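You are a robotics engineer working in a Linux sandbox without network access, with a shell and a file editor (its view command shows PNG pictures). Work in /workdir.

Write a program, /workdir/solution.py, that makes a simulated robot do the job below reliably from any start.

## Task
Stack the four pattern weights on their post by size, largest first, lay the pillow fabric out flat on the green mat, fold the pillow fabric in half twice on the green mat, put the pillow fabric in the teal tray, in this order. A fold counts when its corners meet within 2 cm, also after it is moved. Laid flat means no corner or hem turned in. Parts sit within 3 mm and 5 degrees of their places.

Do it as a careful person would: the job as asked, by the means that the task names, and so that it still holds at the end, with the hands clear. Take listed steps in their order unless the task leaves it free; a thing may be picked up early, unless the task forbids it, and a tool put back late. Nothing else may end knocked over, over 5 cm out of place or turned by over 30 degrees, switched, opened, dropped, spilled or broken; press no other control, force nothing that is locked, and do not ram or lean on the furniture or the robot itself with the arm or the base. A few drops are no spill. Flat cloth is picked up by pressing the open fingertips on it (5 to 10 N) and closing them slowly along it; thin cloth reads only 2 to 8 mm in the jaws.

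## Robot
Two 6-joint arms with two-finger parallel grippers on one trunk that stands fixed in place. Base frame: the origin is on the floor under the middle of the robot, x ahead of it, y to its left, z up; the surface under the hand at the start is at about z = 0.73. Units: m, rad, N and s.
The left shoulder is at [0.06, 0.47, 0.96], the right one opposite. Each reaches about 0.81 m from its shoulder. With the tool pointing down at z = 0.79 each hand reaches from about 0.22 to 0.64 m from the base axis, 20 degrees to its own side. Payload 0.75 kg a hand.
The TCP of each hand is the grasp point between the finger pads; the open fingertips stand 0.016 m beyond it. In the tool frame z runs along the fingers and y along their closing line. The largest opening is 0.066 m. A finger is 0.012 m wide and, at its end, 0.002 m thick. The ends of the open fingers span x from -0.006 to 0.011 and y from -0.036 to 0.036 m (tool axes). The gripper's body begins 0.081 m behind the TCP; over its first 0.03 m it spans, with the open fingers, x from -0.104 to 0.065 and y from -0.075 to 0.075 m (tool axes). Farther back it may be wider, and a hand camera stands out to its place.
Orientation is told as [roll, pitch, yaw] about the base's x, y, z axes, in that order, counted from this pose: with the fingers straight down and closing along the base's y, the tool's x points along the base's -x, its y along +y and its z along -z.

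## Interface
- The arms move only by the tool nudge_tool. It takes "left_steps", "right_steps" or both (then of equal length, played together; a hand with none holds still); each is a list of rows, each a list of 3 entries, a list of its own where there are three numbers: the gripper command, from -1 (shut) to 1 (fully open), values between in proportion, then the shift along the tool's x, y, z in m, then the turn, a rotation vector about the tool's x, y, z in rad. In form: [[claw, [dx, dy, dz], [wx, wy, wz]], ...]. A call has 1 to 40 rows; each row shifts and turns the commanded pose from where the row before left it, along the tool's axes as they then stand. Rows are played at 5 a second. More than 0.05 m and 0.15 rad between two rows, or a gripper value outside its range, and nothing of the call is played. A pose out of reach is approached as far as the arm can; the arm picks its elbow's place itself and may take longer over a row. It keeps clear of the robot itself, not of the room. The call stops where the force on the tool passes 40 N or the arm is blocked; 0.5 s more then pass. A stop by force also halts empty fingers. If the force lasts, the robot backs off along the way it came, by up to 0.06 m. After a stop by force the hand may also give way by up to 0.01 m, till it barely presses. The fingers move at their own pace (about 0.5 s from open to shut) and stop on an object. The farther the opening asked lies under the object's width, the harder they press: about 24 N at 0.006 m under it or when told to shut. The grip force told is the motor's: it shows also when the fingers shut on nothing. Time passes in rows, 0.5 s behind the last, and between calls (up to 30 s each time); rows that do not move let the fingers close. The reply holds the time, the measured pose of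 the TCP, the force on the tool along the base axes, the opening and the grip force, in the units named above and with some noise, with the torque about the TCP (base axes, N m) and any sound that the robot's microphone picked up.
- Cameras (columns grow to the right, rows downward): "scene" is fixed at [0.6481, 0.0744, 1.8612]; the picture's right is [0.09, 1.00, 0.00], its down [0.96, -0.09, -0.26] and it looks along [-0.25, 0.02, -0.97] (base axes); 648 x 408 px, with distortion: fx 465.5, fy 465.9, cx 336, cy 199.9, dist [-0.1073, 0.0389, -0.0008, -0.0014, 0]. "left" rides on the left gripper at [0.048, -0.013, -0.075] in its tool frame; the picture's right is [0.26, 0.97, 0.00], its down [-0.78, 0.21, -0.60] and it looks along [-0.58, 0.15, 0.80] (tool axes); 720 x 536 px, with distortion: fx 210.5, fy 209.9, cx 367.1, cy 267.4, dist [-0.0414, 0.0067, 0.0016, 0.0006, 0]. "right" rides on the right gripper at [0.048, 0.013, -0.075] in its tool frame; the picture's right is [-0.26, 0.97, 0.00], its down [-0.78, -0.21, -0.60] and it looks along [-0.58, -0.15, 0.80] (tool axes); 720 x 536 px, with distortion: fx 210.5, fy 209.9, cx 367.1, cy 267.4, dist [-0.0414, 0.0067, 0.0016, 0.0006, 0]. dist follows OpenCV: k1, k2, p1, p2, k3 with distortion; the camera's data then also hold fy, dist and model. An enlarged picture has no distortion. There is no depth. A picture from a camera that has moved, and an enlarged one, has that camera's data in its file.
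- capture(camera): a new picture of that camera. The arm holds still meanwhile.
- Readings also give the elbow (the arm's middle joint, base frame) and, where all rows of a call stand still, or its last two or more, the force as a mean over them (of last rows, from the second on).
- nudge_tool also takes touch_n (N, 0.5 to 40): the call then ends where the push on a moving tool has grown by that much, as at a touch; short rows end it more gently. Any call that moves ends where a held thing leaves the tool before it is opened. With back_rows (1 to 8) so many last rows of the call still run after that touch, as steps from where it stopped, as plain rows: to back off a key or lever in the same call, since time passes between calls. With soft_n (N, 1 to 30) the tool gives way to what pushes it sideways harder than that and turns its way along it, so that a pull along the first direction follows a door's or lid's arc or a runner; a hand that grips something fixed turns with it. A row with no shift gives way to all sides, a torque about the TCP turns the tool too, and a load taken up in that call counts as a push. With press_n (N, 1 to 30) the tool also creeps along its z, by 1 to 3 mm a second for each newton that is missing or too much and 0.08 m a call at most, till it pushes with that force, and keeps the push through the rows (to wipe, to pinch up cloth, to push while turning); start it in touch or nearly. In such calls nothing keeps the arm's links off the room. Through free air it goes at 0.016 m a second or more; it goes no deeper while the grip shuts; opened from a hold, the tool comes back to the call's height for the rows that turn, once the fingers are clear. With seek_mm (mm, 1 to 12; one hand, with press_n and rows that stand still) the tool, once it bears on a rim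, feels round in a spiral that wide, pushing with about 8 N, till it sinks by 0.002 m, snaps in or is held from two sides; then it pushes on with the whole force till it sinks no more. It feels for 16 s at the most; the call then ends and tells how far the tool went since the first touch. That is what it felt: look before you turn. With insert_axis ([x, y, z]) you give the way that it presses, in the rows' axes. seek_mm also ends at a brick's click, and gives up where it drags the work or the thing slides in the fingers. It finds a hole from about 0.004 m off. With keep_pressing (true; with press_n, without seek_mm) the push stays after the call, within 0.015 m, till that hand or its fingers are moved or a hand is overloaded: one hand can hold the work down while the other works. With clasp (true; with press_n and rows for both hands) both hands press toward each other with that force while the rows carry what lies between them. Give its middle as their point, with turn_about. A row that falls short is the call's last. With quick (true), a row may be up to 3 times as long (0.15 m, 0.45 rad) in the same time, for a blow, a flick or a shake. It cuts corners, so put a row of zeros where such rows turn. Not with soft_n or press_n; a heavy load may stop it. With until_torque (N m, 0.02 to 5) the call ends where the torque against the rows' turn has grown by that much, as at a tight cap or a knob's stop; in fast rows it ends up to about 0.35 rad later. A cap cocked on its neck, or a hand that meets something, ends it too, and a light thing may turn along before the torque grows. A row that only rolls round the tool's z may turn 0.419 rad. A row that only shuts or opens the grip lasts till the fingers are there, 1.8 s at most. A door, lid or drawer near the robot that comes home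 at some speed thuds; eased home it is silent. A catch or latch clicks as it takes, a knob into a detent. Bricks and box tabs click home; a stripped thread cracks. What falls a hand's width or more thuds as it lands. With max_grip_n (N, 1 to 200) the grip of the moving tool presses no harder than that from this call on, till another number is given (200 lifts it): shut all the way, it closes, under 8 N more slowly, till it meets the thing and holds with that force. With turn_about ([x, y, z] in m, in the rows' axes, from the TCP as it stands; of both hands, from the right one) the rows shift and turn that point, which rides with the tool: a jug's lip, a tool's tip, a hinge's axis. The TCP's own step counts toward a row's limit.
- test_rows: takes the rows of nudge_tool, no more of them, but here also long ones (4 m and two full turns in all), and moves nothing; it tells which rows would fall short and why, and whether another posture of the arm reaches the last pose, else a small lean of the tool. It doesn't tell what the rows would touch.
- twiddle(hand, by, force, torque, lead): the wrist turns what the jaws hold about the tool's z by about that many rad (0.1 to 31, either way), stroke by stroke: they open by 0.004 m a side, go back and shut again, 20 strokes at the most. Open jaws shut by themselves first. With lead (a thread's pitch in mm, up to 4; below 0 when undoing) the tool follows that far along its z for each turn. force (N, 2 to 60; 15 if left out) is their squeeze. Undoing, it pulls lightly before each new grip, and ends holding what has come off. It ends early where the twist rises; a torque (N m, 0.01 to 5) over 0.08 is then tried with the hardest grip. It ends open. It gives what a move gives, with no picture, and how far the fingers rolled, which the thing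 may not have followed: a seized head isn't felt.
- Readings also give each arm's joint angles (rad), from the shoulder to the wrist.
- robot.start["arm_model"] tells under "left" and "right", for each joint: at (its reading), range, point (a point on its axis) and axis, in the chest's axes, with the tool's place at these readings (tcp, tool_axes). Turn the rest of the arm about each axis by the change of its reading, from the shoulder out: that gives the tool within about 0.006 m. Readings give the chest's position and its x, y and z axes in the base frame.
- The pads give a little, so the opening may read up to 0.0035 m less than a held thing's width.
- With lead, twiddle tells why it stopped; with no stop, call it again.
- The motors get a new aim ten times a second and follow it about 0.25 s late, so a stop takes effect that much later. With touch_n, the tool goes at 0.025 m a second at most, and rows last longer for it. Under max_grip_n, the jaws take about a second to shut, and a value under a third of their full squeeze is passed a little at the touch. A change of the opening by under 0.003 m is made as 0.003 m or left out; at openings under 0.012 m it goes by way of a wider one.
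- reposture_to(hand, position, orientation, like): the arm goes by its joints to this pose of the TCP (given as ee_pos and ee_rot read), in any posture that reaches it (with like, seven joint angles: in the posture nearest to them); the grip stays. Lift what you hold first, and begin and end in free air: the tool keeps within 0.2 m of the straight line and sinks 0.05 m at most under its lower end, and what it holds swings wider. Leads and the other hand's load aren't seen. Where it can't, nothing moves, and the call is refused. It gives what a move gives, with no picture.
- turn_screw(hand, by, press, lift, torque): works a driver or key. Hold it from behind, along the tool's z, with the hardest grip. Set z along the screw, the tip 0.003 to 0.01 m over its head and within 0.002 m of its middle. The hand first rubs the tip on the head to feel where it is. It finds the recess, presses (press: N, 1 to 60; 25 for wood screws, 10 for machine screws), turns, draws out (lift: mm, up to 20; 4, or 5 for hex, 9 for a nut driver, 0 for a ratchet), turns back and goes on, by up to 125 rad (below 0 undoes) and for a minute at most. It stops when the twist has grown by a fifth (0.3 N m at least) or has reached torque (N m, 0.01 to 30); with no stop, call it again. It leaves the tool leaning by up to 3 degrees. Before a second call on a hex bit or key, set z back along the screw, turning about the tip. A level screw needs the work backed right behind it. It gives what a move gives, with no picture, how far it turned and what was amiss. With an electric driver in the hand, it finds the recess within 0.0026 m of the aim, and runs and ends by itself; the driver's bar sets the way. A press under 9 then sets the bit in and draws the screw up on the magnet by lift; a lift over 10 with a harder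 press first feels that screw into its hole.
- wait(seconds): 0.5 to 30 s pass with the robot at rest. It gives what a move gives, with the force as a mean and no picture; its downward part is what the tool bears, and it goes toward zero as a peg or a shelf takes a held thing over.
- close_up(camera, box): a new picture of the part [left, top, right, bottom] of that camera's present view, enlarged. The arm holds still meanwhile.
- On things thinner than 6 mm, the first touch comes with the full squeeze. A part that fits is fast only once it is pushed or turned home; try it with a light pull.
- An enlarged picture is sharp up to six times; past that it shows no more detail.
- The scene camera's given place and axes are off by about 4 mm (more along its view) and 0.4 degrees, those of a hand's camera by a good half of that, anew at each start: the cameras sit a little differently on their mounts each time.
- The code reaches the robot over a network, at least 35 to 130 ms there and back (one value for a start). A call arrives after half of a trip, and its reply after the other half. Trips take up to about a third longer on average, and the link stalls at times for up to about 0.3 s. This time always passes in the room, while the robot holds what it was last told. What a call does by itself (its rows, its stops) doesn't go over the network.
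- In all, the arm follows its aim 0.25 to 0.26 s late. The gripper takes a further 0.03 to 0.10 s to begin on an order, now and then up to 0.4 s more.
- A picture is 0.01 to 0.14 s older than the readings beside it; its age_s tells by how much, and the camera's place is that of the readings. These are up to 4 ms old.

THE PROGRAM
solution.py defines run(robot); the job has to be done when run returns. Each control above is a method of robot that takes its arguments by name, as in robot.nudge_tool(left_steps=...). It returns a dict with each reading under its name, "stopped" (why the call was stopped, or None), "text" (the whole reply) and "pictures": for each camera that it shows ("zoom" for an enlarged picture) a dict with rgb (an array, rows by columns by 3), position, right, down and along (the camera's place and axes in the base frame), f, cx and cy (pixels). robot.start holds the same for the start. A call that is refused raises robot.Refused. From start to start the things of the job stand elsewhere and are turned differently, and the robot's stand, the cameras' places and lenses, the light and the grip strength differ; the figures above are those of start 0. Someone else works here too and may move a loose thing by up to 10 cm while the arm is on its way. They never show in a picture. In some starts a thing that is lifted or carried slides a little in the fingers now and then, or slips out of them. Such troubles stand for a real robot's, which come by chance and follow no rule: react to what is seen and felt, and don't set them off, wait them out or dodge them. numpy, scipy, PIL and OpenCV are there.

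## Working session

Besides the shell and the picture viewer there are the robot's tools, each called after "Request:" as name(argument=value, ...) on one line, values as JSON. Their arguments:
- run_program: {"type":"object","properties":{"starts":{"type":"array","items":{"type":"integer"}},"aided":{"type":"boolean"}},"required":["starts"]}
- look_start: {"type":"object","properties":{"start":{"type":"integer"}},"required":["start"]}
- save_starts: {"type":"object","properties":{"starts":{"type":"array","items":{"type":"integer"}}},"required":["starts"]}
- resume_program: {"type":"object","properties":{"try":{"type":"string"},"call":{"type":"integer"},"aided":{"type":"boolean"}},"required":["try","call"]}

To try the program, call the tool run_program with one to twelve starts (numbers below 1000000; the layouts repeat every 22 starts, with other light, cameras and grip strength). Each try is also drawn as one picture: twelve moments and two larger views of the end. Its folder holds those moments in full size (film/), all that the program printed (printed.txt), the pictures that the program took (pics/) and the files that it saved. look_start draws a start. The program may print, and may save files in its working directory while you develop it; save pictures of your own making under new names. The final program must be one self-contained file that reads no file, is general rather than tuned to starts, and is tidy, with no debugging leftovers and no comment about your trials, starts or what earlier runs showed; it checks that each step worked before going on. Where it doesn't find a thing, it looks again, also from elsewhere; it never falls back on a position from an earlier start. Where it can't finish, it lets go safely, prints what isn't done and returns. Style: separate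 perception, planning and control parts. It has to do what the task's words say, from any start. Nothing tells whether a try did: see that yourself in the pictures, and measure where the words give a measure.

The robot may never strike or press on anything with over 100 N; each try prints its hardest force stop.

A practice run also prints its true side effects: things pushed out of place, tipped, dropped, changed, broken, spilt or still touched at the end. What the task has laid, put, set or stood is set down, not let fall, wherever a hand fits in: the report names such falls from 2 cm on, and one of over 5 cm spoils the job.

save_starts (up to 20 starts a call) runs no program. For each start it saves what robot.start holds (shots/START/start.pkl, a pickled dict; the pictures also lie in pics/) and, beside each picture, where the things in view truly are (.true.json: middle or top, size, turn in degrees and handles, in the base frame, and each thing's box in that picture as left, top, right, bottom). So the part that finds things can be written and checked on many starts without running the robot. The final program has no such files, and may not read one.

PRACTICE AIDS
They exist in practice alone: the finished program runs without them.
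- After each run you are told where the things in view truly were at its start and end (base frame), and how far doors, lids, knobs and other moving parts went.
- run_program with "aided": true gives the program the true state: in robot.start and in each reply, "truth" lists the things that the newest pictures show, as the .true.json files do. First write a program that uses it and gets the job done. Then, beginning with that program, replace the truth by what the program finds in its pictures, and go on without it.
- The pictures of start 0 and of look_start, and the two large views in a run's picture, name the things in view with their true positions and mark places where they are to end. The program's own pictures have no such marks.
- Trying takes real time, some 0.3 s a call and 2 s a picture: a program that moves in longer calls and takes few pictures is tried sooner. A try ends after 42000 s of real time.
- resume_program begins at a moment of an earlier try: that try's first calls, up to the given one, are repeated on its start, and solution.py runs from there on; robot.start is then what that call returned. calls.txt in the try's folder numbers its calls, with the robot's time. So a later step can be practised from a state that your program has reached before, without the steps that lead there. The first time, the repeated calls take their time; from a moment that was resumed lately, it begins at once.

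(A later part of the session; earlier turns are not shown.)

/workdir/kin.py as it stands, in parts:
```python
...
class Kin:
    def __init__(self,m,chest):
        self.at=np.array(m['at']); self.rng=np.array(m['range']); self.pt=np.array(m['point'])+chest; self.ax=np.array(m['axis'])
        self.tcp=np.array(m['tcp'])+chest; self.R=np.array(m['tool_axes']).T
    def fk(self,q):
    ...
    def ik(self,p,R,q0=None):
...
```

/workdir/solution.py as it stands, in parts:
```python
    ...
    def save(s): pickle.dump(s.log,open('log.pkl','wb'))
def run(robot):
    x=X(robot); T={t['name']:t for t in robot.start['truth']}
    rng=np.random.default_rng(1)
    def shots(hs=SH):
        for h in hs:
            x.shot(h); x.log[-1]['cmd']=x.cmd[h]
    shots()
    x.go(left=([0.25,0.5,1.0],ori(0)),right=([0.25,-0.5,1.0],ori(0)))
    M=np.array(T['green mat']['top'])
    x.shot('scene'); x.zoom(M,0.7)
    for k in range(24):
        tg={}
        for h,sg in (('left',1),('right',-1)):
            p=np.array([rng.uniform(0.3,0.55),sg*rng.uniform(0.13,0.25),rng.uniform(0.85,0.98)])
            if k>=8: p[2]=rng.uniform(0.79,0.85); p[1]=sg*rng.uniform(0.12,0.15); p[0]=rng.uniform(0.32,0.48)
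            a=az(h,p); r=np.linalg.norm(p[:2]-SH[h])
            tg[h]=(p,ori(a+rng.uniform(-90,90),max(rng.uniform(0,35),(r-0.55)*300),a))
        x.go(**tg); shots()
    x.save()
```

```bash
cd /workdir; export OMP_NUM_THREADS=1; cat > fitm.py <<'EOF'
from cam import *
import kin
D=pickle.load(open('tmp/reg.pkl','rb'))
idx=[0,1,3,4,5,6]
def frames(k,q):
    T=np.eye(3); t=np.zeros(3); P=[];A=[]
    for j in idx:
        p=T@k.pt[j]+t; a=T@k.ax[j]; P.append(p);A.append(a)
        Q=Rot.from_rotvec(a*(q[j]-k.at[j])).as_matrix(); T=Q@T; t=p+Q@(t-p)
    return np.array(P),np.array(A),T@k.tcp+t,T@k.R
def hat(v): return np.array([[0,-v[2],v[1]],[v[2],0,-v[0]],[-v[1],v[0],0]])
for (st,h),L in D.items():
    s=pickle.load(open(f'shots/{st}/start.pkl','rb')); k=kin.Kin(s['arm_model'][h],np.array(s['chest position']))
    for model in ('off+cam','off+cam+grav','off+cam+base','all'):
        A=[];b=[]
        for e in L:
            P,Ax,p,R=frames(k,e['q']); J=np.r_[np.cross(Ax,p-P).T,Ax.T]
            C=np.block([[R,-hat(p-e['cam'])@R],[np.zeros((3,3)),R]])
            pts=[(P[1]+P[2])/2,(P[2]+P[4])/2,(P[4]+p)/2]; ms=[0.8,0.8,0.9]; first=[1,2,4]
            tau=np.array([sum(Ax[j]@np.cross(c-P[j],[0,0,-9.8*m]) for c,m,f in zip(pts,ms,first) if f>=j) for j in range(6)])
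            G=(J*tau)[:,1:5]; B=np.block([[np.eye(3),-hat(p-P[0])],[np.zeros((3,3)),np.eye(3)]])
            row={'off+cam':np.c_[J,C],'off+cam+grav':np.c_[J,C,G],'off+cam+base':np.c_[J,C,B[:,:3]],'all':np.c_[J,C,G,B]}[model]
            dp=e['dp'].copy(); dp[:2]=(dp[:2]+.0127)%.0254-.0127
            W=np.array([1,1,1,.2,.2,.2]); A.append(row*W[:,None]); b.append(np.r_[dp,e['w']]*W)
        A=np.vstack(A); b=np.concatenate(b); x=np.linalg.solve(A.T@A+1e-5*np.eye(A.shape[1]),A.T@b); r=(A@x-b).reshape(-1,6)
        print(st,h,model,'raw',(1000*np.abs(b.reshape(-1,6)).max(0)).round(1),'rms',(1000*r.std(0)).round(2))
        if model in('off+cam','all'): print('     ',(1000*x).round(1))
for (st,h),L in list(D.items())[1::2]:
    s=pickle.load(open(f'shots/{st}/start.pkl','rb')); k=kin.Kin(s['arm_model'][h],np.array(s['chest position']))
    q0=None
    for e in L[:16]:
        q,_=k.ik(*e['cmd'],e['q']); qm,_=k.ik(e['p'],e['R'],e['q'])
        P,Ax,p,R=frames(k,q); J=np.r_[np.cross(Ax,p-P).T,Ax.T]
        if q0 is not None and st!=2: print((q-q0)[idx].round(2),(1000*(qm-q))[idx].round(0),(J.T@np.r_[e['F'],e['T']]).round(2))
        q0=q
EOF
python3 fitm.py
```

```text
1 left off+cam raw [ 7.5  9.2 28.1 87.6 48.  23.5] rms [ 2.09  1.76  5.32 17.4   9.88  5.13]
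      [-11.5  -5.    4.5  13.9   5.1 -80.1  -1.4  -5.5   4.   -9.7 -12.  -65.4]
1 left off+cam+grav raw [ 7.5  9.2 28.1 87.6 48.  23.5] rms [ 2.24  1.88  5.52 17.31  9.82  5.1 ]
1 left off+cam+base raw [ 7.5  9.2 28.1 87.6 48.  23.5] rms [ 2.12  1.73  5.22 17.34  9.83  5.09]
1 left all raw [ 7.5  9.2 28.1 87.6 48.  23.5] rms [ 1.86  2.2   5.52 17.12  9.78  5.  ]
      [   5.9  -54.8    2.6   -2.3   18.3 -117.5   -1.8   -9.9   -6.5  -17.6  -12.1 -131.6    1.8    2.2 -336.3  -37.8   10.     5.5  -13.8    7.4   28.8   -5.9]
1 right off+cam raw [5.2 5.  2.4 4.7 6.1 4.2] rms [0.91 1.05 1.13 0.66 0.43 0.32]
      [  7.2 -11.7  26.2  -6.5 -40.8 -90.6   0.8   6.2  -0.4   5.9  -3.2 120.4]
1 right off+cam+grav raw [5.2 5.  2.4 4.7 6.1 4.2] rms [0.78 1.13 0.57 0.73 0.51 0.34]
1 right off+cam+base raw [5.2 5.  2.4 4.7 6.1 4.2] rms [0.46 0.63 0.41 0.28 0.18 0.24]
1 right all raw [5.2 5.  2.4 4.7 6.1 4.2] rms [0.13 0.16 0.18 0.1  0.12 0.08]
      [ -0.6   6.8   6.7   0.8 -34.8  47.6   2.3  -1.   -0.2   2.7  -1.  -28.7   0.1  -0.5 -15.2  -1.3  -6.4  -0.8   0.6  -2.5  -9.7  -0.6]
2 left off+cam raw [ 12.3  12.6  24.1  39.2 211.2  26.8] rms [ 7.07  9.93  6.29  5.44 44.36  6.29]
      [  57.    19.1   24.3 -183.   -93.8  846.    15.5   42.   -14.2   60.3  -38.   791.5]
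2 left off+cam+grav raw [ 12.3  12.6  24.1  39.2 211.2  26.8] rms [ 7.43 10.27  6.97  7.1  42.36  6.62]
2 left off+cam+base raw [ 12.3  12.6  24.1  39.2 211.2  26.8] rms [ 6.09  9.98  6.41  5.55 44.43  6.04]
2 left all raw [ 12.3  12.6  24.1  39.2 211.2  26.8] rms [ 7.16  8.19  9.57 12.77 38.01  4.87]
      [   37.9  -920.9   230.4   -85.   -164.6   137.9     3.9    12.1    43.     76.9   -30.6   109.7    23.1   -10.1 -1301.2   320.4     7.     11.     23.3   494.5   365.8   -37.9]
2 right off+cam raw [ 4.1  5.7  2.4 10.6  6.4 25.2] rms [0.2  0.28 0.17 0.16 0.17 0.14]
      [ -9.    2.7  -3.   20.9  10.2 -98.5   2.6  -0.1  -2.5  -0.3  -1.  -38.7]
2 right off+cam+grav raw [ 4.1  5.7  2.4 10.6  6.4 25.2] rms [0.21 0.26 0.15 0.16 0.17 0.13]
2 right off+cam+base raw [ 4.1  5.7  2.4 10.6  6.4 25.2] rms [0.22 0.19 0.18 0.13 0.14 0.11]
2 right all raw [ 4.1  5.7  2.4 10.6  6.4 25.2] rms [0.21 0.17 0.15 0.1  0.15 0.1 ]
      [ -3.    4.8   1.3  20.5  10.9 -57.8   3.   -1.8  -2.3  -0.1  -1.  -76.2   0.1  -0.9 -44.4   0.9   1.4  -0.6  -0.4   3.6  -3.8  -3. ]
4 left off+cam raw [4.7 4.6 4.5 7.3 5.7 9.4] rms [0.59 0.47 0.63 0.25 0.2  0.18]
      [  13.9   11.4  -14.8  -40.4   10.7 -115.7   -0.9   -4.6   -3.9    1.6   -4.4 -118.5]
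4 left off+cam+grav raw [4.7 4.6 4.5 7.3 5.7 9.4] rms [0.53 0.5  0.45 0.28 0.26 0.17]
4 left off+cam+base raw [4.7 4.6 4.5 7.3 5.7 9.4] rms [0.47 0.37 0.43 0.21 0.23 0.16]
4 left all raw [4.7 4.6 4.5 7.3 5.7 9.4] rms [0.14 0.19 0.27 0.12 0.2  0.1 ]
      [  6.1  -7.9   7.1 -45.6   8.1  14.2   1.    1.3  -3.9   0.1  -4.7  10.8   0.1  -1.5 -14.6  -3.2   2.4  -3.3  -1.5  -1.    8.2  -6.1]
4 right off+cam raw [ 3.6  7.7  6.3 15.4  4.  15.6] rms [0.49 1.27 1.08 0.27 0.32 0.26]
      [  -1.5  -17.    22.6   41.8  -44.8  453.2    3.7  -20.2    0.2   -2.6   -4.5 -404.1]
4 right off+cam+grav raw [ 3.6  7.7  6.3 15.4  4.  15.6] rms [0.4  1.07 0.53 0.38 0.42 0.29]
4 right off+cam+base raw [ 3.6  7.7  6.3 15.4  4.  15.6] rms [0.4  0.52 0.35 0.28 0.23 0.26]
4 right all raw [ 3.6  7.7  6.3 15.4  4.  15.6] rms [0.16 0.11 0.18 0.1  0.16 0.13]
      [ -5.3 -12.9  -0.9  36.3 -36.6 -33.7  -2.8   3.    0.7  -1.1  -4.2  76.3   0.1   0.2 -38.9  -1.2  -8.1  -1.3  -0.   -0.4  11.3  -5.3]
[-0.27  0.21  0.32 -0.   -0.57 -1.03] [-3. -6.  6.  8. -3.  0.] [0.06 0.32 1.74 0.08 0.94 0.01]
[ 0.13  0.09 -0.14  0.   -0.1   1.09] [-4. -3.  4.  5.  5. -7.] [-0.23  0.34  1.5  -0.03  1.02  0.01]
[-0.16 -0.08  0.32  0.   -0.67  0.13] [ 2. 19. -9. -7.  7. 10.] [-0.37  0.26 -1.62  0.   -0.79  0.04]
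[ 0.04  0.45 -1.01 -0.    1.01 -0.94] [-5. -1.  3.  9. -2.  7.] [0.17 1.17 2.46 0.15 1.82 0.01]
[ 0.03 -0.64  1.02  0.   -0.73  0.98] [-4. 14. -5. 11.  1. -6.] [-0.31  0.64 -1.4  -0.02 -0.91  0.05]
[ 0.09 -0.26  0.2  -0.    0.27 -2.29] [-7.  9. -8.  5. -3.  4.] [ 0.06  0.28 -1.4   0.09 -1.1   0.06]
[ 0.05  0.19 -0.02 -0.   -0.47  0.23] [-6. -6. 10.  4.  1. -9.] [-0.19 -0.1   0.71  0.03  0.49  0.05]
[ 0.02 -0.31  0.19  0.    0.17 -0.07] [ -3.   7.   0.  -2. -13.   3.] [-0.13  0.24 -1.51  0.01 -1.03  0.04]
[ 0.1   0.66 -0.26  0.   -0.11  1.77] [ 1. -4.  1. -7.  6.  3.] [ 0.32  0.42  1.76  0.04  0.92 -0.03]
[-0.09  0.11 -0.24 -0.    0.34  0.02] [-2. -6.  5. -3. -3. -2.] [-0.13  0.35  1.73 -0.08  0.91 -0.04]
[-0.01  0.01 -0.05  0.   -0.04  0.46] [-1. -4.  6.  3.  7. -6.] [0.18 0.07 1.53 0.11 1.02 0.02]
[-0.01  0.06 -0.16 -0.    0.13 -0.32] [ 1. -5.  5. -3. -1.  9.] [0.42 0.92 2.35 0.21 1.22 0.04]
[ 0.02 -0.22  0.45  0.   -0.66 -0.06] [ -1.  16.  -4. -21.   1.  25.] [-0.4   0.26 -1.66  0.05 -0.75  0.08]
[-0.02  0.08 -0.11 -0.    0.24 -0.47] [-1. -9.  6.  1.  0.  0.] [-0.11  0.42  1.7  -0.03  0.79 -0.01]
[-0.06  0.04 -0.03 -0.   -0.09 -1.33] [-1. -8.  6.  3.  7. -0.] [ 0.25 -0.19  1.42  0.07  0.9   0.02]
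[-0.27  0.19  0.25 -0.   -0.47 -1.03] [ -1. -14.  14.   4.  -2.   6.] [-0.01  0.49  1.97  0.08  1.07  0.02]
[ 0.13  0.09 -0.14  0.   -0.1   1.09] [-3. -8. 13.  5. -2. -7.] [ 0.01  0.53  1.76 -0.04  1.1  -0.01]
[-0.16 -0.08  0.32  0.   -0.67  0.13] [ 2. 17. -6.  3.  9.  2.] [ 0.03  0.83 -1.19 -0.03 -0.68 -0.03]
[ 0.04  0.45 -1.01 -0.    1.01 -0.94] [ -3. -10.  18.   6.  -9.  -1.] [0.29 1.23 2.43 0.2  1.77 0.05]
[ 0.03 -0.64  1.02  0.   -0.73  0.98] [-1. 14. -8.  6.  7.  2.] [-0.42  0.19 -1.9  -0.06 -1.11  0.04]
[ 0.09 -0.26  0.2  -0.    0.27 -2.29] [-1. 10. -6. -3. -1.  7.] [-0.3   0.18 -1.01 -0.08 -0.81  0.06]
[ 0.05  0.19 -0.02 -0.   -0.47  0.23] [ -5. -11.  14.   5.   2. -10.] [-0.25  0.17  1.67  0.    0.9   0.05]
[ 0.02 -0.31  0.19  0.    0.17 -0.07] [-3.  7. -1. -7. -7.  6.] [-0.31  0.27 -0.69 -0.07 -0.51  0.02]
[ 0.1   0.66 -0.26  0.   -0.11  1.77] [  3. -10.  10. -16.   3.   8.] [ 0.32  0.31  1.32  0.    0.55 -0.06]
[-0.09  0.11 -0.24 -0.    0.34  0.02] [ 2. -7.  9. -1. -5.  4.] [-0.37  0.13  1.87 -0.11  1.1  -0.01]
[-0.01  0.01 -0.05  0.   -0.04  0.46] [ 3. -5.  2. -3.  7.  2.] [-0.03  0.13  1.44  0.01  0.81  0.02]
[-0.01  0.06 -0.16 -0.    0.13 -0.32] [ 4. -8.  9. -1. -4. 12.] [0.07 0.55 1.55 0.09 0.82 0.06]
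[ 0.02 -0.22  0.45  0.   -0.66 -0.06] [ -1.  18. -12. -17.  15.  19.] [-0.31  1.1  -0.8  -0.04 -0.45 -0.01]
[-0.02  0.08 -0.11 -0.    0.24 -0.47] [ 2. -6.  1. -4.  6. 12.] [0.21 0.22 1.84 0.1  0.9  0.03]
[-0.06  0.04 -0.03 -0.   -0.09 -1.33] [ 3. -7.  5.  2.  6. -2.] [ 0.15  0.    1.15 -0.07  0.72 -0.08]
```

```bash
mkdir -p /workdir/src && cd /workdir && cat > src/00_head.py <<'EOF'
"""Stack the pattern weights on their post, then spread, fold and put away the pillow fabric.

Parts, in order: geometry, perception (pictures to places), planning (places to
hand poses), control (hand poses to robot calls) and the job that ties them up.

All places are told in the base frame as pinned to the cutting mat: its inch grid
is the target against which the scene camera and both arms are calibrated.
"""
from collections import namedtuple
from itertools import combinations, product

import cv2
import numpy as np
from scipy import ndimage
from scipy.optimize import least_squares
from scipy.spatial.transform import Rotation

HANDS = ("left", "right")
SIDE = {"left": 1.0, "right": -1.0}
TABLE_Z = 0.73
GRID_PITCH = 0.0254
MAT_SIZE = np.array([0.42, 0.52])
FULL_OPENING = 0.066
FINGERTIP = np.array([0.0, 0.0, 0.016])  # from the TCP, in tool axes
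TOOL_DOWN = np.diag([-1.0, 1.0, -1.0])
UP = np.array([0.0, 0.0, 1.0])


class StepFailed(Exception):
    """A step of the job cannot be completed."""


# ======================================================================== geometry

Pose = namedtuple("Pose", "point axes")


def turn(vector):
    """Rotation matrix of a rotation vector."""
    return cv2.Rodrigues(np.asarray(vector, float))[0]


def turn_vector(matrix):
    return Rotation.from_matrix(matrix).as_rotvec()


def length(vectors):
    return np.linalg.norm(vectors, axis=-1)


def unit(vectors):
    return np.asarray(vectors) / np.maximum(length(vectors), 1e-9)[..., None]


def bearing(vector):
    return float(np.arctan2(vector[1], vector[0]))


def heading(angle):
    return np.stack([np.cos(angle), np.sin(angle)], -1)


def leftward(vector):
    """A plane vector turned by a quarter turn."""
    return np.array([-vector[1], vector[0]])


def above(places, height=0.0):
    """Points at a height over the table."""
    places = np.asarray(places, float)[..., :2]
    return np.concatenate([places, np.full_like(places[..., :1], TABLE_Z + height)], -1)


def blend(first, second, share):
    swing = turn_vector(first.axes.T @ second.axes)
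    return Pose(first.point + share * (second.point - first.point), first.axes @ turn(share * swing))


class Rectangle(namedtuple("Rectangle", "middle size yaw")):
    """A rectangle on the table; its first axis is the one nearer to the base's x."""

    @classmethod
    def around(cls, places):
        middle, size, degrees = cv2.minAreaRect(np.float32(places[:, :2] * 1000))
        quarters = round(degrees / 90)
        size = size[::-1] if quarters % 2 else size
        return cls(np.array(middle) / 1000, np.array(size) / 1000, np.radians(degrees - 90 * quarters))

    @property
    def axes(self):
        return np.array([heading(self.yaw), leftward(heading(self.yaw))]).T

    @property
    def corners(self):
        return self.place(np.array([[-1, -1], [1, -1], [1, 1], [-1, 1]]) * self.size / 2)

    def place(self, local):
        return self.middle + np.asarray(local) @ self.axes.T

    def local(self, places):
        return (np.asarray(places)[..., :2] - self.middle) @ self.axes

    def depth(self, places):
        """How far places lie inside the outline; negative outside."""
        return (self.size / 2 - np.abs(self.local(places))).min(-1)


EOF
cat > src/10_view.py <<'EOF'
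# ====================================================================== perception

class View:
    """A picture with the pose and the lens of its camera."""

    def __init__(self, picture):
        self.rgb = np.ascontiguousarray(picture["rgb"], np.uint8)
        axes = np.array([picture["right"], picture["down"], picture["along"]]).T
        self.pose = Pose(np.array(picture["position"], float), turn(turn_vector(axes)))
        self.focal = np.array([picture["f"], picture.get("fy", picture["f"])], float)
        self.centre = np.array([picture["cx"], picture["cy"]], float)
        self.distortion = np.array(picture.get("dist", np.zeros(5)), float)

    @property
    def size(self):
        return np.array(self.rgb.shape[1::-1])

    def pixels(self, points):
        """Where points show in the picture; far outside it for those out of view."""
        local = (np.asarray(points) - self.pose.point) @ self.pose.axes
        x, y = np.moveaxis(np.clip(local[..., :2] / np.maximum(local[..., 2:], 1e-4), -4, 4), -1, 0)
        k1, k2, p1, p2, k3 = self.distortion
        r = x * x + y * y
        gain = 1 + r * (k1 + r * (k2 + r * k3))
        bent = [x * gain + 2 * p1 * x * y + p2 * (r + 2 * x * x),
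                y * gain + 2 * p2 * x * y + p1 * (r + 2 * y * y)]
        return self.centre + self.focal * np.stack(bent, -1)

    def rays(self, pixels):
        lens = np.array([[self.focal[0], 0, self.centre[0]], [0, self.focal[1], self.centre[1]], [0, 0, 1]])
        flat = cv2.undistortPointsIter(np.asarray(pixels, float).reshape(-1, 1, 2), lens, self.distortion,
                                       None, None, (cv2.TERM_CRITERIA_COUNT, 25, 0)).reshape(-1, 2)
        return unit(np.c_[flat, np.ones(len(flat))] @ self.pose.axes.T)

    def box_around(self, points):
        """The part of the picture that holds these points: left, top, right, bottom."""
        pixels = self.pixels(points)
        low = np.clip(np.floor(pixels.min(0)), 0, self.size - 16)
        high = np.clip(np.ceil(pixels.max(0)), low + 16, self.size)
        return [int(value) for value in (*low, *high)]

    def sample(self, points, image=None):
        """Colours (or another image's values) at a two-way array of points; zero out of view."""
        pixels = np.float32(np.clip(self.pixels(points), -9, 9999))
        return cv2.remap(self.rgb if image is None else image, pixels[..., 0], pixels[..., 1], cv2.INTER_LINEAR)


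def hit_level(origin, rays, height=0.0):
    """Where rays meet the level plane at a height over the table."""
    return origin[:2] + rays[:, :2] * ((TABLE_Z + height - origin[2]) / rays[:, 2:])


class TopView:
    """A picture redrawn as a square map of a level plane: rows run along x, columns along y."""

    def __init__(self, view, middle, reach, step, height=0.0):
        self.step = step
        self.origin = np.asarray(middle)[:2] - reach
        count = int(round(2 * reach / step)) + 1
        self.places = self.origin + step * np.moveaxis(np.mgrid[:count, :count], 0, -1)
        self.rgb = view.sample(above(self.places, height))

    def disc(self, diameter):
        width = 2 * int(round(diameter / self.step / 2)) + 1
        return cv2.getStructuringElement(cv2.MORPH_ELLIPSE, (width, width))

    def opened(self, mask, diameter):
        return cv2.morphologyEx(np.uint8(mask), cv2.MORPH_OPEN, self.disc(diameter)) > 0

    def closed(self, mask, diameter):
        return cv2.morphologyEx(np.uint8(mask), cv2.MORPH_CLOSE, self.disc(diameter)) > 0

    def area(self, mask):
        return np.count_nonzero(mask) * self.step ** 2

    def patches(self, mask, least_area):
        """The mask's connected parts with their holes filled, largest first."""
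        labels, _ = ndimage.label(mask)
        areas = np.bincount(labels.ravel())[1:] * self.step ** 2
        return [ndimage.binary_fill_holes(labels == k + 1) for k in np.argsort(-areas) if areas[k] >= least_area]

    def outline(self, mask):
        """Places along the rim of a patch, anticlockwise."""
        rims, _ = cv2.findContours(np.uint8(mask), cv2.RETR_EXTERNAL, cv2.CHAIN_APPROX_NONE)
        return self.origin + self.step * max(rims, key=len)[:, 0, ::-1]


def hue_saturation_value(rgb):
    """Hue in degrees; saturation and value from 0 to 1."""
    return cv2.split(cv2.cvtColor(cv2.GaussianBlur(np.float32(rgb) / 255, (0, 0), 1.0), cv2.COLOR_RGB2HSV))


def mat_coloured(rgb):
    hue, saturation, value = hue_saturation_value(rgb)
    return (hue > 100) & (hue < 172) & (saturation > 0.1) & (value > 0.14)


def wood_coloured(rgb):
    hue, saturation, value = hue_saturation_value(rgb)
    return (hue > 24) & (hue < 65) & (saturation > 0.08) & (value > 0.45)


def find_mat(view):
    top = TopView(view, (0.5, 0.0), 0.6, 0.002)
    for patch in top.patches(top.opened(top.closed(mat_coloured(top.rgb), 0.006), 0.02), 0.1):
        seen = Rectangle.around(top.outline(patch))
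        if np.abs(seen.size - MAT_SIZE).max() < 0.03:
            return seen._replace(size=MAT_SIZE)
    return None


def grid_line_pixels(rgb):
    """Pixels on the middles of the mat's pale lines, and the lines' directions there."""
    on_mat = cv2.morphologyEx(np.uint8(mat_coloured(rgb)), cv2.MORPH_CLOSE, np.ones((3, 3)))
    on_mat = cv2.erode(on_mat, np.ones((9, 9))) > 0
    light = cv2.GaussianBlur(np.log(np.float32(rgb).mean(2) + 10), (0, 0), 1.3)
    dy, dx = np.gradient(light)
    (dxy, dxx), dyy = np.gradient(dx), np.gradient(dy, axis=0)
    crest = np.maximum(np.hypot((dxx - dyy) / 2, dxy) - (dxx + dyy) / 2, 1e-9) * on_mat + 1e-9
    if on_mat.sum() < 2000:
        return np.zeros((0, 2)), np.zeros((0, 2))
    at = np.nonzero(crest > min(0.008, np.percentile(crest[on_mat], 85)))
    sine, cosine = (cv2.GaussianBlur(part * crest ** 2, (0, 0), 2)[at] for part in (-2 * dxy, dyy - dxx))
    across = heading(np.arctan2(sine, cosine) / 2)
    offset = (dx[at] * across[:, 0] + dy[at] * across[:, 1]) / crest[at]
    keep = np.nonzero(np.abs(offset) < 0.6)[0]
    keep = keep[::len(keep) // 2500 + 1]
    return (np.c_[at[1], at[0]] + across * offset[:, None])[keep], across[keep, ::-1] * [1, -1]


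def camera_pose_on_mat(view, mat, trust_rotation=False):
    """The camera's true pose, from the grid in its picture and its rough pose; None if unclear."""
    pixels, along = grid_line_pixels(view.rgb)
    if len(pixels) < 400:
        return None
    mat_axes = turn(mat.yaw * UP)
    rays = view.rays(pixels) @ mat_axes
    normals = unit(np.cross(rays, view.rays(pixels + along) @ mat_axes))
    swing = np.zeros(3)
    for scale in () if trust_rotation else (0.08, 0.03):
        swing = least_squares(lambda w: np.abs(normals @ turn(w).T)[:, :2].min(1), swing,
                              loss="arctan", f_scale=scale).x
    slant = np.abs(normals @ turn(swing).T)[:, :2]
    keep = (slant.min(1) < 0.1) & (rays[:, 2] < -0.45)
    rays, axis = rays[keep], slant[keep].argmax(1)
    if np.bincount(axis, minlength=2).min() < 100:
        return None

    def in_cells(guess):
        places = hit_level(guess[3:], rays @ turn(guess[:3]).T)
        return places[np.arange(len(axis)), axis] / GRID_PITCH - 0.5

    def miss(guess):
        off_line = (in_cells(guess) + 0.5) % 1 - 0.5
        return off_line * GRID_PITCH * rays[:, 2] ** 2 * view.focal[0] / (guess[5] - TABLE_Z)

    def phases(guess):
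        waves = np.exp(2j * np.pi * in_cells(guess))
        return np.array([waves[axis == k].mean() for k in (0, 1)])

    rough = mat.local(view.pose.point)
    guess = max((np.r_[swing, rough, view.pose.point[2] + rise] for rise in np.arange(-0.02, 0.02, 0.001)),
                key=lambda option: np.abs(phases(option)).sum())
    guess[3:5] -= np.angle(phases(guess)) / (2 * np.pi) * GRID_PITCH
    for scale in (2.0, 0.7):
        guess = least_squares(miss, guess, loss="arctan", f_scale=scale, x_scale="jac", max_nfev=60).x
    if np.mean(np.abs(miss(guess)) < 0.7) < 0.75 or length(guess[:3]) > 0.25:
        return None
    axes = mat_axes @ turn(guess[:3]) @ mat_axes.T @ view.pose.axes
    return match_mat_outline(view, mat, Pose(np.r_[mat.place(guess[3:5]), guess[5]], axes))


def match_mat_outline(view, mat, pose):
    """Shift a camera pose by the whole grid cells that make the mat's outline fit its picture."""
    rows, columns = np.mgrid[2:view.size[1]:5, 2:view.size[0]:5].reshape(2, -1)
    rays = view.rays(np.c_[columns, rows]) @ view.pose.axes @ pose.axes.T
    green, wood = (hit_level(pose.point, rays[test(view.rgb)[rows, columns] & (rays[:, 2] < -0.3)])
                   for test in (mat_coloured, wood_coloured))

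    def misfit(shift):
        wrong = np.sum(mat.depth(green + shift) < -0.003) + np.sum(mat.depth(wood + shift) > 0.003)
        return wrong + 10 * length(pose.point[:2] + shift - view.pose.point[:2]) / GRID_PITCH

    shift = min((mat.axes @ cells * GRID_PITCH for cells in product(range(-2, 3), repeat=2)), key=misfit)
    return Pose(pose.point + np.r_[shift, 0], pose.axes)


EOF
cat > src/30_arm.py <<'EOF'
# ======================================================================== planning

class ArmModel:
    """One arm's kinematics, both as its motors read and as it truly stands."""

    JOINTS = [0, 1, 3, 4, 5, 6]
    # Expected size of each error: joint zeros, sag per lever, base shift and turn, camera shift and turn.
    ERROR_SIZES = np.repeat([0.015, 0.05, 0.02, 0.01, 0.015, 0.002, 0.003], [3, 3, 6, 3, 3, 3, 3])

    def __init__(self, told, chest):
        self.zero = np.array(told["at"])[self.JOINTS]
        self.limits = np.array(told["range"])[self.JOINTS].T + [[0.025], [-0.025]]
        self.pivots = chest.point + np.array(told["point"])[self.JOINTS] @ chest.axes.T
        self.spindles = unit(np.array(told["axis"])[self.JOINTS] @ chest.axes.T)
        self.tool = Pose(chest.point + chest.axes @ told["tcp"],
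                         turn(turn_vector(chest.axes @ np.array(told["tool_axes"]).T)))
        self.shoulder = self.pivots[1]
        self.errors = np.zeros(len(self.ERROR_SIZES))
        self.mount = None
        self.sightings = []

    def chain(self, angles):
        """The TCP as the motors read it, with each joint's pivot and axis."""
        axes, shift, pivots, spindles = np.eye(3), np.zeros(3), [], []
        for pivot, spindle, angle in zip(self.pivots, self.spindles, angles - self.zero):
            pivots.append(axes @ pivot + shift)
            spindles.append(axes @ spindle)
            axes = axes @ turn(spindle * angle)
            shift = pivots[-1] - axes @ pivot
        return Pose(axes @ self.tool.point + shift, axes @ self.tool.axes), np.array(pivots), np.array(spindles)

    def read_pose(self, angles):
        return self.chain(angles)[0]

    def tip_pose(self, angles, errors=None):
        """The true pose of the point between the fingertips."""
        errors = self.errors if errors is None else errors
        tool, pivots, spindles = self.chain(angles)
        arms = (tool.point + pivots[4]) / 2 - pivots
        levers = spindles[:, 1] * arms[:, 0] - spindles[:, 0] * arms[:, 1]
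        tool = self.read_pose(angles + errors[:6] + errors[6:12] * levers)
        base = turn(errors[15:18])
        tip = tool.point + tool.axes @ FINGERTIP
        return Pose(self.shoulder + errors[12:15] + base @ (tip - self.shoulder), base @ tool.axes)

    def camera_pose(self, angles, errors=None):
        errors = self.errors if errors is None else errors
        tip = self.tip_pose(angles, errors)
        return Pose(tip.point + tip.axes @ (self.mount.point + errors[18:21]),
                    tip.axes @ turn(errors[21:]) @ self.mount.axes)

    def calibrate(self, angles, camera):
        """Add one true pose of the hand's camera, and fit the errors to all poses so far."""
        self.sightings.append((angles, camera))

        def misfit(scaled):
            parts = [scaled]
            for posture, seen in self.sightings:
                model = self.camera_pose(posture, scaled * self.ERROR_SIZES)
                miss = np.r_[(model.point - seen.point) / 3e-4, turn_vector(model.axes @ seen.axes.T) / 1e-3]
                parts.append(miss / (1 + miss @ miss / 25) ** 0.25)
            return np.concatenate(parts)

        fit = least_squares(misfit, self.errors / self.ERROR_SIZES, method="lm", ftol=1e-4)
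        self.errors = fit.x * self.ERROR_SIZES

    def solve(self, goal, seed, forward=None, ease=0.004):
        """Joint angles near the seed that bring the fingertips to a pose, and how far they miss it.

        The ease trades a little of the hand's lean for a quiet forearm where the wrist is straight."""
        forward = forward or self.tip_pose
        angles = np.array(seed, float)
        weights = np.repeat([1.0, 0.1], 3)
        roll = ease * np.eye(6)[3]
        for _ in range(40):
            pose = forward(angles)
            miss = weights * np.r_[goal.point - pose.point, turn_vector(goal.axes @ pose.axes.T)]
            _, pivots, spindles = self.chain(angles)
            slopes = np.vstack([weights[:, None] * np.c_[np.cross(spindles, pose.point - pivots), spindles].T, roll])
            step = np.linalg.solve(slopes.T @ slopes + 1e-5 * np.eye(6), slopes.T @ np.r_[miss, -roll @ angles])
            moved = np.clip(angles + step * min(1, 0.4 / max(np.abs(step).max(), 1e-9)), *self.limits)
            if np.abs(moved - angles).max() < 1e-4:
                break
            angles = moved
        return angles, float(length(miss))

    def outward(self, place):
        return unit(np.asarray(place)[:2] - self.shoulder[:2])


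def hand_axes(facing, lean=0.0, toward=None):
    """Tool axes for a hand that points down, its camera looking along `facing` and its jaws across
    that; the fingers then lean by an angle toward `toward` (by default, the way that it faces)."""
    toward = facing if toward is None else toward
    return turn(-lean * np.r_[leftward(unit(toward)), 0]) @ turn(bearing(facing) * UP) @ TOOL_DOWN


EOF
cat > src/50_rig.py <<'EOF'
# ========================================================================= control

class Rig:
    """The robot, moved by true fingertip poses and seen through calibrated cameras."""

    ROWS_A_SECOND = 5
    ROWS_A_CALL = 40
    # Friction leaves each joint about this far behind its command (rad), and weight this far beyond.
    LAG = np.array([0.003, 0.010, 0.008, 0.002, 0.003, 0.004])
    DROOP = np.array([0.0, 0.003, 0.001, 0.0, 0.0, 0.0])

    def __init__(self, robot):
        self.robot = robot
        self.reading = start = robot.start
        chest = Pose(np.array(start["chest position"]), np.array(start["chest axes"]).T)
        self.arms = {hand: ArmModel(start["arm_model"][hand], chest) for hand in HANDS}
        self.scene = View(start["pictures"]["scene"])
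        self.command = {hand: self.read_pose(hand) for hand in HANDS}
        self.aim = {hand: self.angles(hand) for hand in HANDS}
        self.lead = {hand: np.zeros(6) for hand in HANDS}
        self.jaws = {hand: FULL_OPENING for hand in HANDS}
        for hand, arm in self.arms.items():
            tool, camera = self.read_pose(hand), View(start["pictures"][hand]).pose
            arm.mount = Pose((camera.point - tool.point) @ tool.axes - FINGERTIP, tool.axes.T @ camera.axes)

    # ---- readings

    def read_pose(self, hand):
        axes = Rotation.from_euler("xyz", self.reading[hand + "_ee_rot"]).as_matrix() @ TOOL_DOWN
        return Pose(np.array(self.reading[hand + "_ee_pos"]), axes)

    def angles(self, hand):
        """The joint angles, refined by the pose reading, which has more digits."""
        arm = self.arms[hand]
        told = np.array(self.reading[hand + "_joint angles"])[arm.JOINTS]
        refined, miss = arm.solve(self.read_pose(hand), told, arm.read_pose, ease=0.0)
        return refined if miss < 3e-4 else told

    def tip(self, hand):
        return self.arms[hand].tip_pose(self.angles(hand))

    def goal(self, hand):
        """The fingertip pose last asked for."""
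        return self.arms[hand].tip_pose(self.aim[hand])

    def opening(self, hand):
        return self.reading[hand + "_opening"]

    # ---- cameras

    def hand_view(self, hand):
        view = View(self.robot.capture(camera=hand)["pictures"][hand])
        view.pose = self.arms[hand].camera_pose(self.angles(hand))
        return view

    def scene_view(self, around=None):
        """A picture of the whole scene, or an enlarged one of the part around some points."""
        if around is None:
            view = View(self.robot.capture(camera="scene")["pictures"]["scene"])
        else:
            view = View(self.robot.close_up(camera="scene", box=self.scene.box_around(around))["pictures"]["zoom"])
        view.pose = self.scene.pose
        return view

    # ---- motion

    def move(self, paths, speed=0.2, jaws=None, rest=0):
        """Lead the fingertips of one or both hands through poses, in step; False if stopped on the way."""
        paths = {hand: [path] if isinstance(path, Pose) else list(path) for hand, path in paths.items()}
        tracks = {hand: [self.aim[hand]] for hand in paths}
        for goals in zip(*paths.values()):
            legs = {hand: (self.arms[hand].tip_pose(tracks[hand][-1]), goal) for hand, goal in zip(paths, goals)}
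            count = max(max(length(end.point - begin.point) * self.ROWS_A_SECOND / speed,
                            length(turn_vector(begin.axes.T @ end.axes)) / 0.125, 1) for begin, end in legs.values())
            count = int(np.ceil(count - 0.05))
            for (hand, leg), step in product(legs.items(), range(1, count + 1)):
                tracks[hand].append(self.arms[hand].solve(blend(*leg, step / count), tracks[hand][-1])[0])
        return self.follow({hand: track[1:] + track[-1:] * rest for hand, track in tracks.items()}, jaws)

    def set_jaws(self, jaws, rows=1, rest=0):
        """Open or shut the jaws, evenly over some rows, with the arms still."""
        return self.play({hand: [self.command[hand]] * (rows + rest) for hand in jaws}, jaws, rows)

    def follow(self, tracks, jaws=None):
        """Play joint tracks, commanding each joint ahead of its aim by what friction holds it back."""
        commands = {hand: [] for hand in tracks}
        for hand, track in tracks.items():
            for angles in track:
                self.lead[hand] = np.clip(self.lead[hand] + 3 * (angles - self.aim[hand]), -self.LAG, self.LAG)
                self.aim[hand] = angles
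                commands[hand].append(self.arms[hand].read_pose(angles + self.lead[hand] - self.DROOP))
        return self.play(commands, jaws or {})

    def play(self, commands, jaws, jaw_rows=None):
        """Turn commanded TCP poses into rows and send them."""
        rows = {hand: [] for hand in commands}
        total = len(next(iter(commands.values())))
        for index in range(total):
            legs = {hand: (self.command[hand], poses[index]) for hand, poses in commands.items()}
            parts = 1 + int(max(max(length(end.point - begin.point) / 0.0495,
                                    length(turn_vector(begin.axes.T @ end.axes)) / 0.149)
                                for begin, end in legs.values()))
            for (hand, leg), part in product(legs.items(), range(1, parts + 1)):
                last, pose = self.command[hand], blend(*leg, part / parts)
                width = np.interp(index + 1, [0, jaw_rows or total], [self.jaws[hand], jaws.get(hand, self.jaws[hand])])
                rows[hand].append([float(np.clip(2 * width / FULL_OPENING - 1, -1, 1)),
                                   ((pose.point - last.point) @ last.axes).round(7).tolist(),
                                   turn_vector(last.axes.T @ pose.axes).round(7).tolist()])
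                self.command[hand] = pose
        self.jaws.update(jaws)
        for first in range(0, len(next(iter(rows.values()))), self.ROWS_A_CALL):
            self.reading = self.robot.nudge_tool(
                **{hand + "_steps": steps[first:first + self.ROWS_A_CALL] for hand, steps in rows.items()})
            if self.reading["stopped"]:
                for hand in rows:
                    self.command[hand], self.aim[hand] = self.read_pose(hand), self.angles(hand)
                return False
        return True


EOF
cat > dev.py <<'EOF'


# ---------------------------------------------------------------- development hooks
import pickle, time, base64, zlib, traceback
np.set_printoptions(precision=4, suppress=True, linewidth=220)
_LOG = open('log.txt', 'w'); _VIEWS = []; _T0 = time.time()
def log(*a): print(f'[{Spy.n} {Spy.t:.0f}s {time.time()-_T0:.0f}r]', *a, file=_LOG, flush=True)
class Spy:
    n = 0; t = 0.; truth = {}; rig = None; states = {}
    def __init__(s, robot): s._r = robot; s.start = robot.start; s.Refused = robot.Refused; Spy.truth = {t['name']: t for t in robot.start.get('truth', [])}
    def __getattr__(s, name):
        def call(**kw):
            Spy.n += 1
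            r = getattr(s._r, name)(**kw); Spy.t = r.get('t', Spy.t)
            Spy.truth.update({t['name']: t for t in r.get('truth', [])})
            extra = [l for l in r['text'].split('\n') if not l.startswith(('t:', 'left_', 'right_', 'chest', 'left joints', 'right joints', 'taken')) and 'of its own' not in l]
            if extra: log('   >>', name, extra)
            if Spy.rig is not None:
                d = {k: v for k, v in Spy.rig.__dict__.items() if k in ('command', 'aim', 'lead', 'jaws', 'reading', 'adrift')}
                if 't' in r: d['reading'] = r
                d['reading'] = {k: v for k, v in d['reading'].items() if k not in ('pictures', 'truth', 'text', 'arm_model')}
                d['command'] = {h: tuple(p) for h, p in d['command'].items()}
                Spy.states[Spy.n] = pickle.dumps(d)
            return r
        return call
def _spy_view(name):
    plain = getattr(Rig, name)
    def f(self, *a, **k):
        v = plain(self, *a, **k)
        _VIEWS.append(dict(n=Spy.n, kind=name, hand=a[0] if a and isinstance(a[0], str) else None, pose=tuple(v.pose), focal=v.focal, centre=v.centre, distortion=v.distortion,
                           png=cv2.imencode('.png', v.rgb)[1], tips={h: tuple(self.tip(h)) for h in HANDS}, opening={h: self.opening(h) for h in HANDS}, truth=dict(Spy.truth)))
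        return v
    setattr(Rig, name, f)
_spy_view('hand_view'); _spy_view('scene_view')
_plain_init = Rig.__init__
def _init(self, robot): _plain_init(self, robot); Spy.rig = self
Rig.__init__ = _init
def where(rig, *hands):
    for h in hands or HANDS:
        t, g = rig.tip(h), rig.goal(h)
        log('  ', h, t.point, 'err', (1000 * (t.point - g.point)).round(1), np.degrees(turn_vector(t.axes @ g.axes.T)).round(1), 'F', rig.reading[h + '_wrist_force'], 'o', rig.opening(h), 'q', rig.angles(h).round(2))
def fab():
    f = Spy.truth.get('pillow fabric')
    if f: log('   fabric', f['own_corners'], 'open', f['lies_open'], 'top', f['top_z'], {k: v for k, v in f.items() if k not in ('name', 'corners', 'own_corners', 'lies_open', 'top_z', 'centre')}); return np.array(f['own_corners'])
KEEP = {}
def restore(robot):
    d = pickle.loads(zlib.decompress(base64.b64decode(STATE)))
    real = robot.start; robot.start = d['start']
    for p in robot.start['pictures'].values(): p['rgb'] = np.zeros(p['rgb'], np.uint8)
    rig = Rig(robot); rig.__dict__.update(pickle.loads(d['state'])); rig.command = {h: Pose(*p) for h, p in rig.command.items()}
    for h in HANDS: rig.arms[h].errors = d['errors'][h]
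    rig.scene.pose = Pose(*d['scene']); Spy.n = d['n']; KEEP.update(d['keep'])
    return rig, Rectangle(*KEEP['mat'])
def run(robot):
    spy = Spy(robot)
    try: main(spy)
    except BaseException: log(traceback.format_exc()); print(traceback.format_exc()[-600:])
    rig = Spy.rig; st = dict(spy.start); st['pictures'] = {c: {**p, 'rgb': p['rgb'].shape} for c, p in st['pictures'].items()}
    pickle.dump(dict(start=st, states=Spy.states, errors={h: rig.arms[h].errors for h in HANDS}, scene=tuple(rig.scene.pose), keep=KEEP), open('state.pkl', 'wb'))
    pickle.dump(_VIEWS, open('views.pkl', 'wb')); log('end')
EOF
cat > mk.py <<'EOF'
#!/usr/bin/env python3
"""mk.py [experiment.py [run call]] : build solution.py"""
import sys, glob, pickle, base64, zlib, re
src=''.join(open(f).read() for f in sorted(glob.glob('/workdir/src/*.py')))
open('/workdir/core.py','w').write(src+'\ndef log(*a): pass\n')
if len(sys.argv)==1:
    out=''.join(l for l in src.splitlines(True) if not l.rstrip().endswith('#dev')).rstrip()+'\n'
else:
    out=src.replace('def run(robot)','def real_run(robot)')+open('/workdir/dev.py').read()+''.join(open(f).read() for f in sys.argv[1].split(','))
    if len(sys.argv)>2:
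        d=pickle.load(open(f'/workdir/runs/{sys.argv[2]}/state.pkl','rb')); n=int(sys.argv[3])
        d['state']=d.pop('states')[n]; d['n']=n
        out+='\nSTATE=%r\n'%base64.b64encode(zlib.compress(pickle.dumps(d)))
open('/workdir/solution.py','w').write(out); compile(out,'solution.py','exec')
EOF
chmod +x mk.py
cat > src/60_calib.py <<'EOF'
# ============================================================================= job

def park(rig, hands=HANDS):
    """Take the hands up and to the sides, out of the scene camera's view of the table."""
    paths = {}
    for hand in hands:
        arm, now = rig.arms[hand], rig.goal(hand)
        facing = heading(-SIDE[hand] * 0.9)
        end = Pose(above(arm.shoulder[:2] + 0.27 * facing, 0.27), hand_axes(facing))
        halfway = blend(now, end, 0.3)
        paths[hand] = [Pose(np.r_[halfway.point[:2], max(halfway.point[2], TABLE_Z + 0.18)], halfway.axes), end]
    rig.move(paths, speed=0.23)


def calibrate(rig):
    """Find the mat, and correct the scene camera and both arms against its grid."""
    park(rig)
    mat = find_mat(rig.scene_view())
    if mat is None:
        raise StepFailed("the green mat is not to be seen")
    for _ in range(3):
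        pose = camera_pose_on_mat(rig.scene_view(above(mat.corners)), mat, trust_rotation=True)
        if pose is not None:
            log('scene', mat, pose.point - rig.scene.pose.point, np.degrees(turn_vector(pose.axes @ rig.scene.pose.axes.T)))  #dev
            rig.scene.pose = pose
            break
    # Forward and sideways place, height, the hand's turn away from the arm's line, and its lean.
    stations = [(0.36, 0.16, 0.14, 0.0, 0.1), (0.33, 0.13, 0.05, 0.7, 0.0), (0.45, 0.13, 0.04, 1.3, 0.3),
                (0.55, 0.15, 0.10, 0.6, 0.6), (0.58, 0.24, 0.13, -0.3, 0.25), (0.50, 0.34, 0.14, -1.1, 0.0),
                (0.36, 0.34, 0.13, -1.0, 0.0), (0.33, 0.20, 0.10, -0.4, 0.3), (0.44, 0.16, 0.05, -0.9, 0.5),
                (0.42, 0.17, 0.22, 0.0, 0.3)]
    for x, y, height, twist, lean in stations:
        goals = {}
        for hand, arm in rig.arms.items():
            place = np.array([x, SIDE[hand] * y])
            outward = arm.outward(place)
            facing = heading(bearing(outward) + SIDE[hand] * twist)
            goals[hand] = Pose(above(place, height), hand_axes(facing, lean, outward))
        rig.move(goals, rest=1)
        where(rig)  #dev
        for hand, arm in rig.arms.items():
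            view = rig.hand_view(hand)
            pose = camera_pose_on_mat(view, mat, trust_rotation=len(arm.sightings) > 3)
            log(hand, pose and ((1000 * (pose.point - view.pose.point)).round(1), np.degrees(turn_vector(pose.axes @ view.pose.axes.T)).round(2)))  #dev
            if pose is not None:
                arm.calibrate(rig.angles(hand), pose)
    if min(len(arm.sightings) for arm in rig.arms.values()) < 4:
        raise StepFailed("the hands' cameras cannot make out the mat's grid")
    KEEP['mat'] = tuple(mat)  #dev
    return mat


EOF
cat > e3.py <<'EOF'
def main(robot):
    rig=Rig(robot); mat=calibrate(rig)
    for h in HANDS: log(h,(1000*rig.arms[h].errors).round(1))
    park(rig); rig.scene_view()
    T=Spy.truth
    for n,r in (('weight post',0.08),('pattern weight tray',0.12),('pillow fabric',0.15),('fabric tray',0.16)):
        c=np.array(T[n].get('centre',T[n].get('top')))
        rig.scene_view(above(c[:2]+r*heading(np.arange(8)*np.pi/4),0.02))
    arm=rig.arms['right']
    for n in ('large','medium','small','tiny'):
        c=np.array(T[n+' pattern weight']['centre'])
        rig.move({'right':Pose(above(c,0.06),hand_axes(arm.outward(c)))},rest=1); where(rig,'right'); rig.hand_view('right')
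    c=np.array(T['weight post']['centre']); o=arm.outward(c)
    rig.move({'right':Pose(above(c[:2]-0.12*o,0.13),hand_axes(o))})
    for d,z in ((0,0.15),(0.03,0.11),(0,0.11)):
        rig.move({'right':Pose(above(c[:2]+d*o,z),hand_axes(o))},rest=1); where(rig,'right'); rig.hand_view('right')
    for z in np.arange(0.106,0.088,-0.004):
        rig.move({'right':Pose(above(c[:2],z),hand_axes(o))}); where(rig,'right')
    for k in range(4):
        rig.set_jaws({'right':0.066}); where(rig,'right')
    for k in range(3):
        rig.reading=robot.wait(seconds=1); where(rig,'right')
    c=np.array(T['pillow fabric']['centre']); o=rig.arms['left'].outward(c)
    rig.move({'left':Pose(above(c,0.16),hand_axes(o,0.35))},rest=1); where(rig,'left'); rig.hand_view('left')
    park(rig); rig.scene_view()
EOF
./mk.py e3.py
```

```text
(no output)
```

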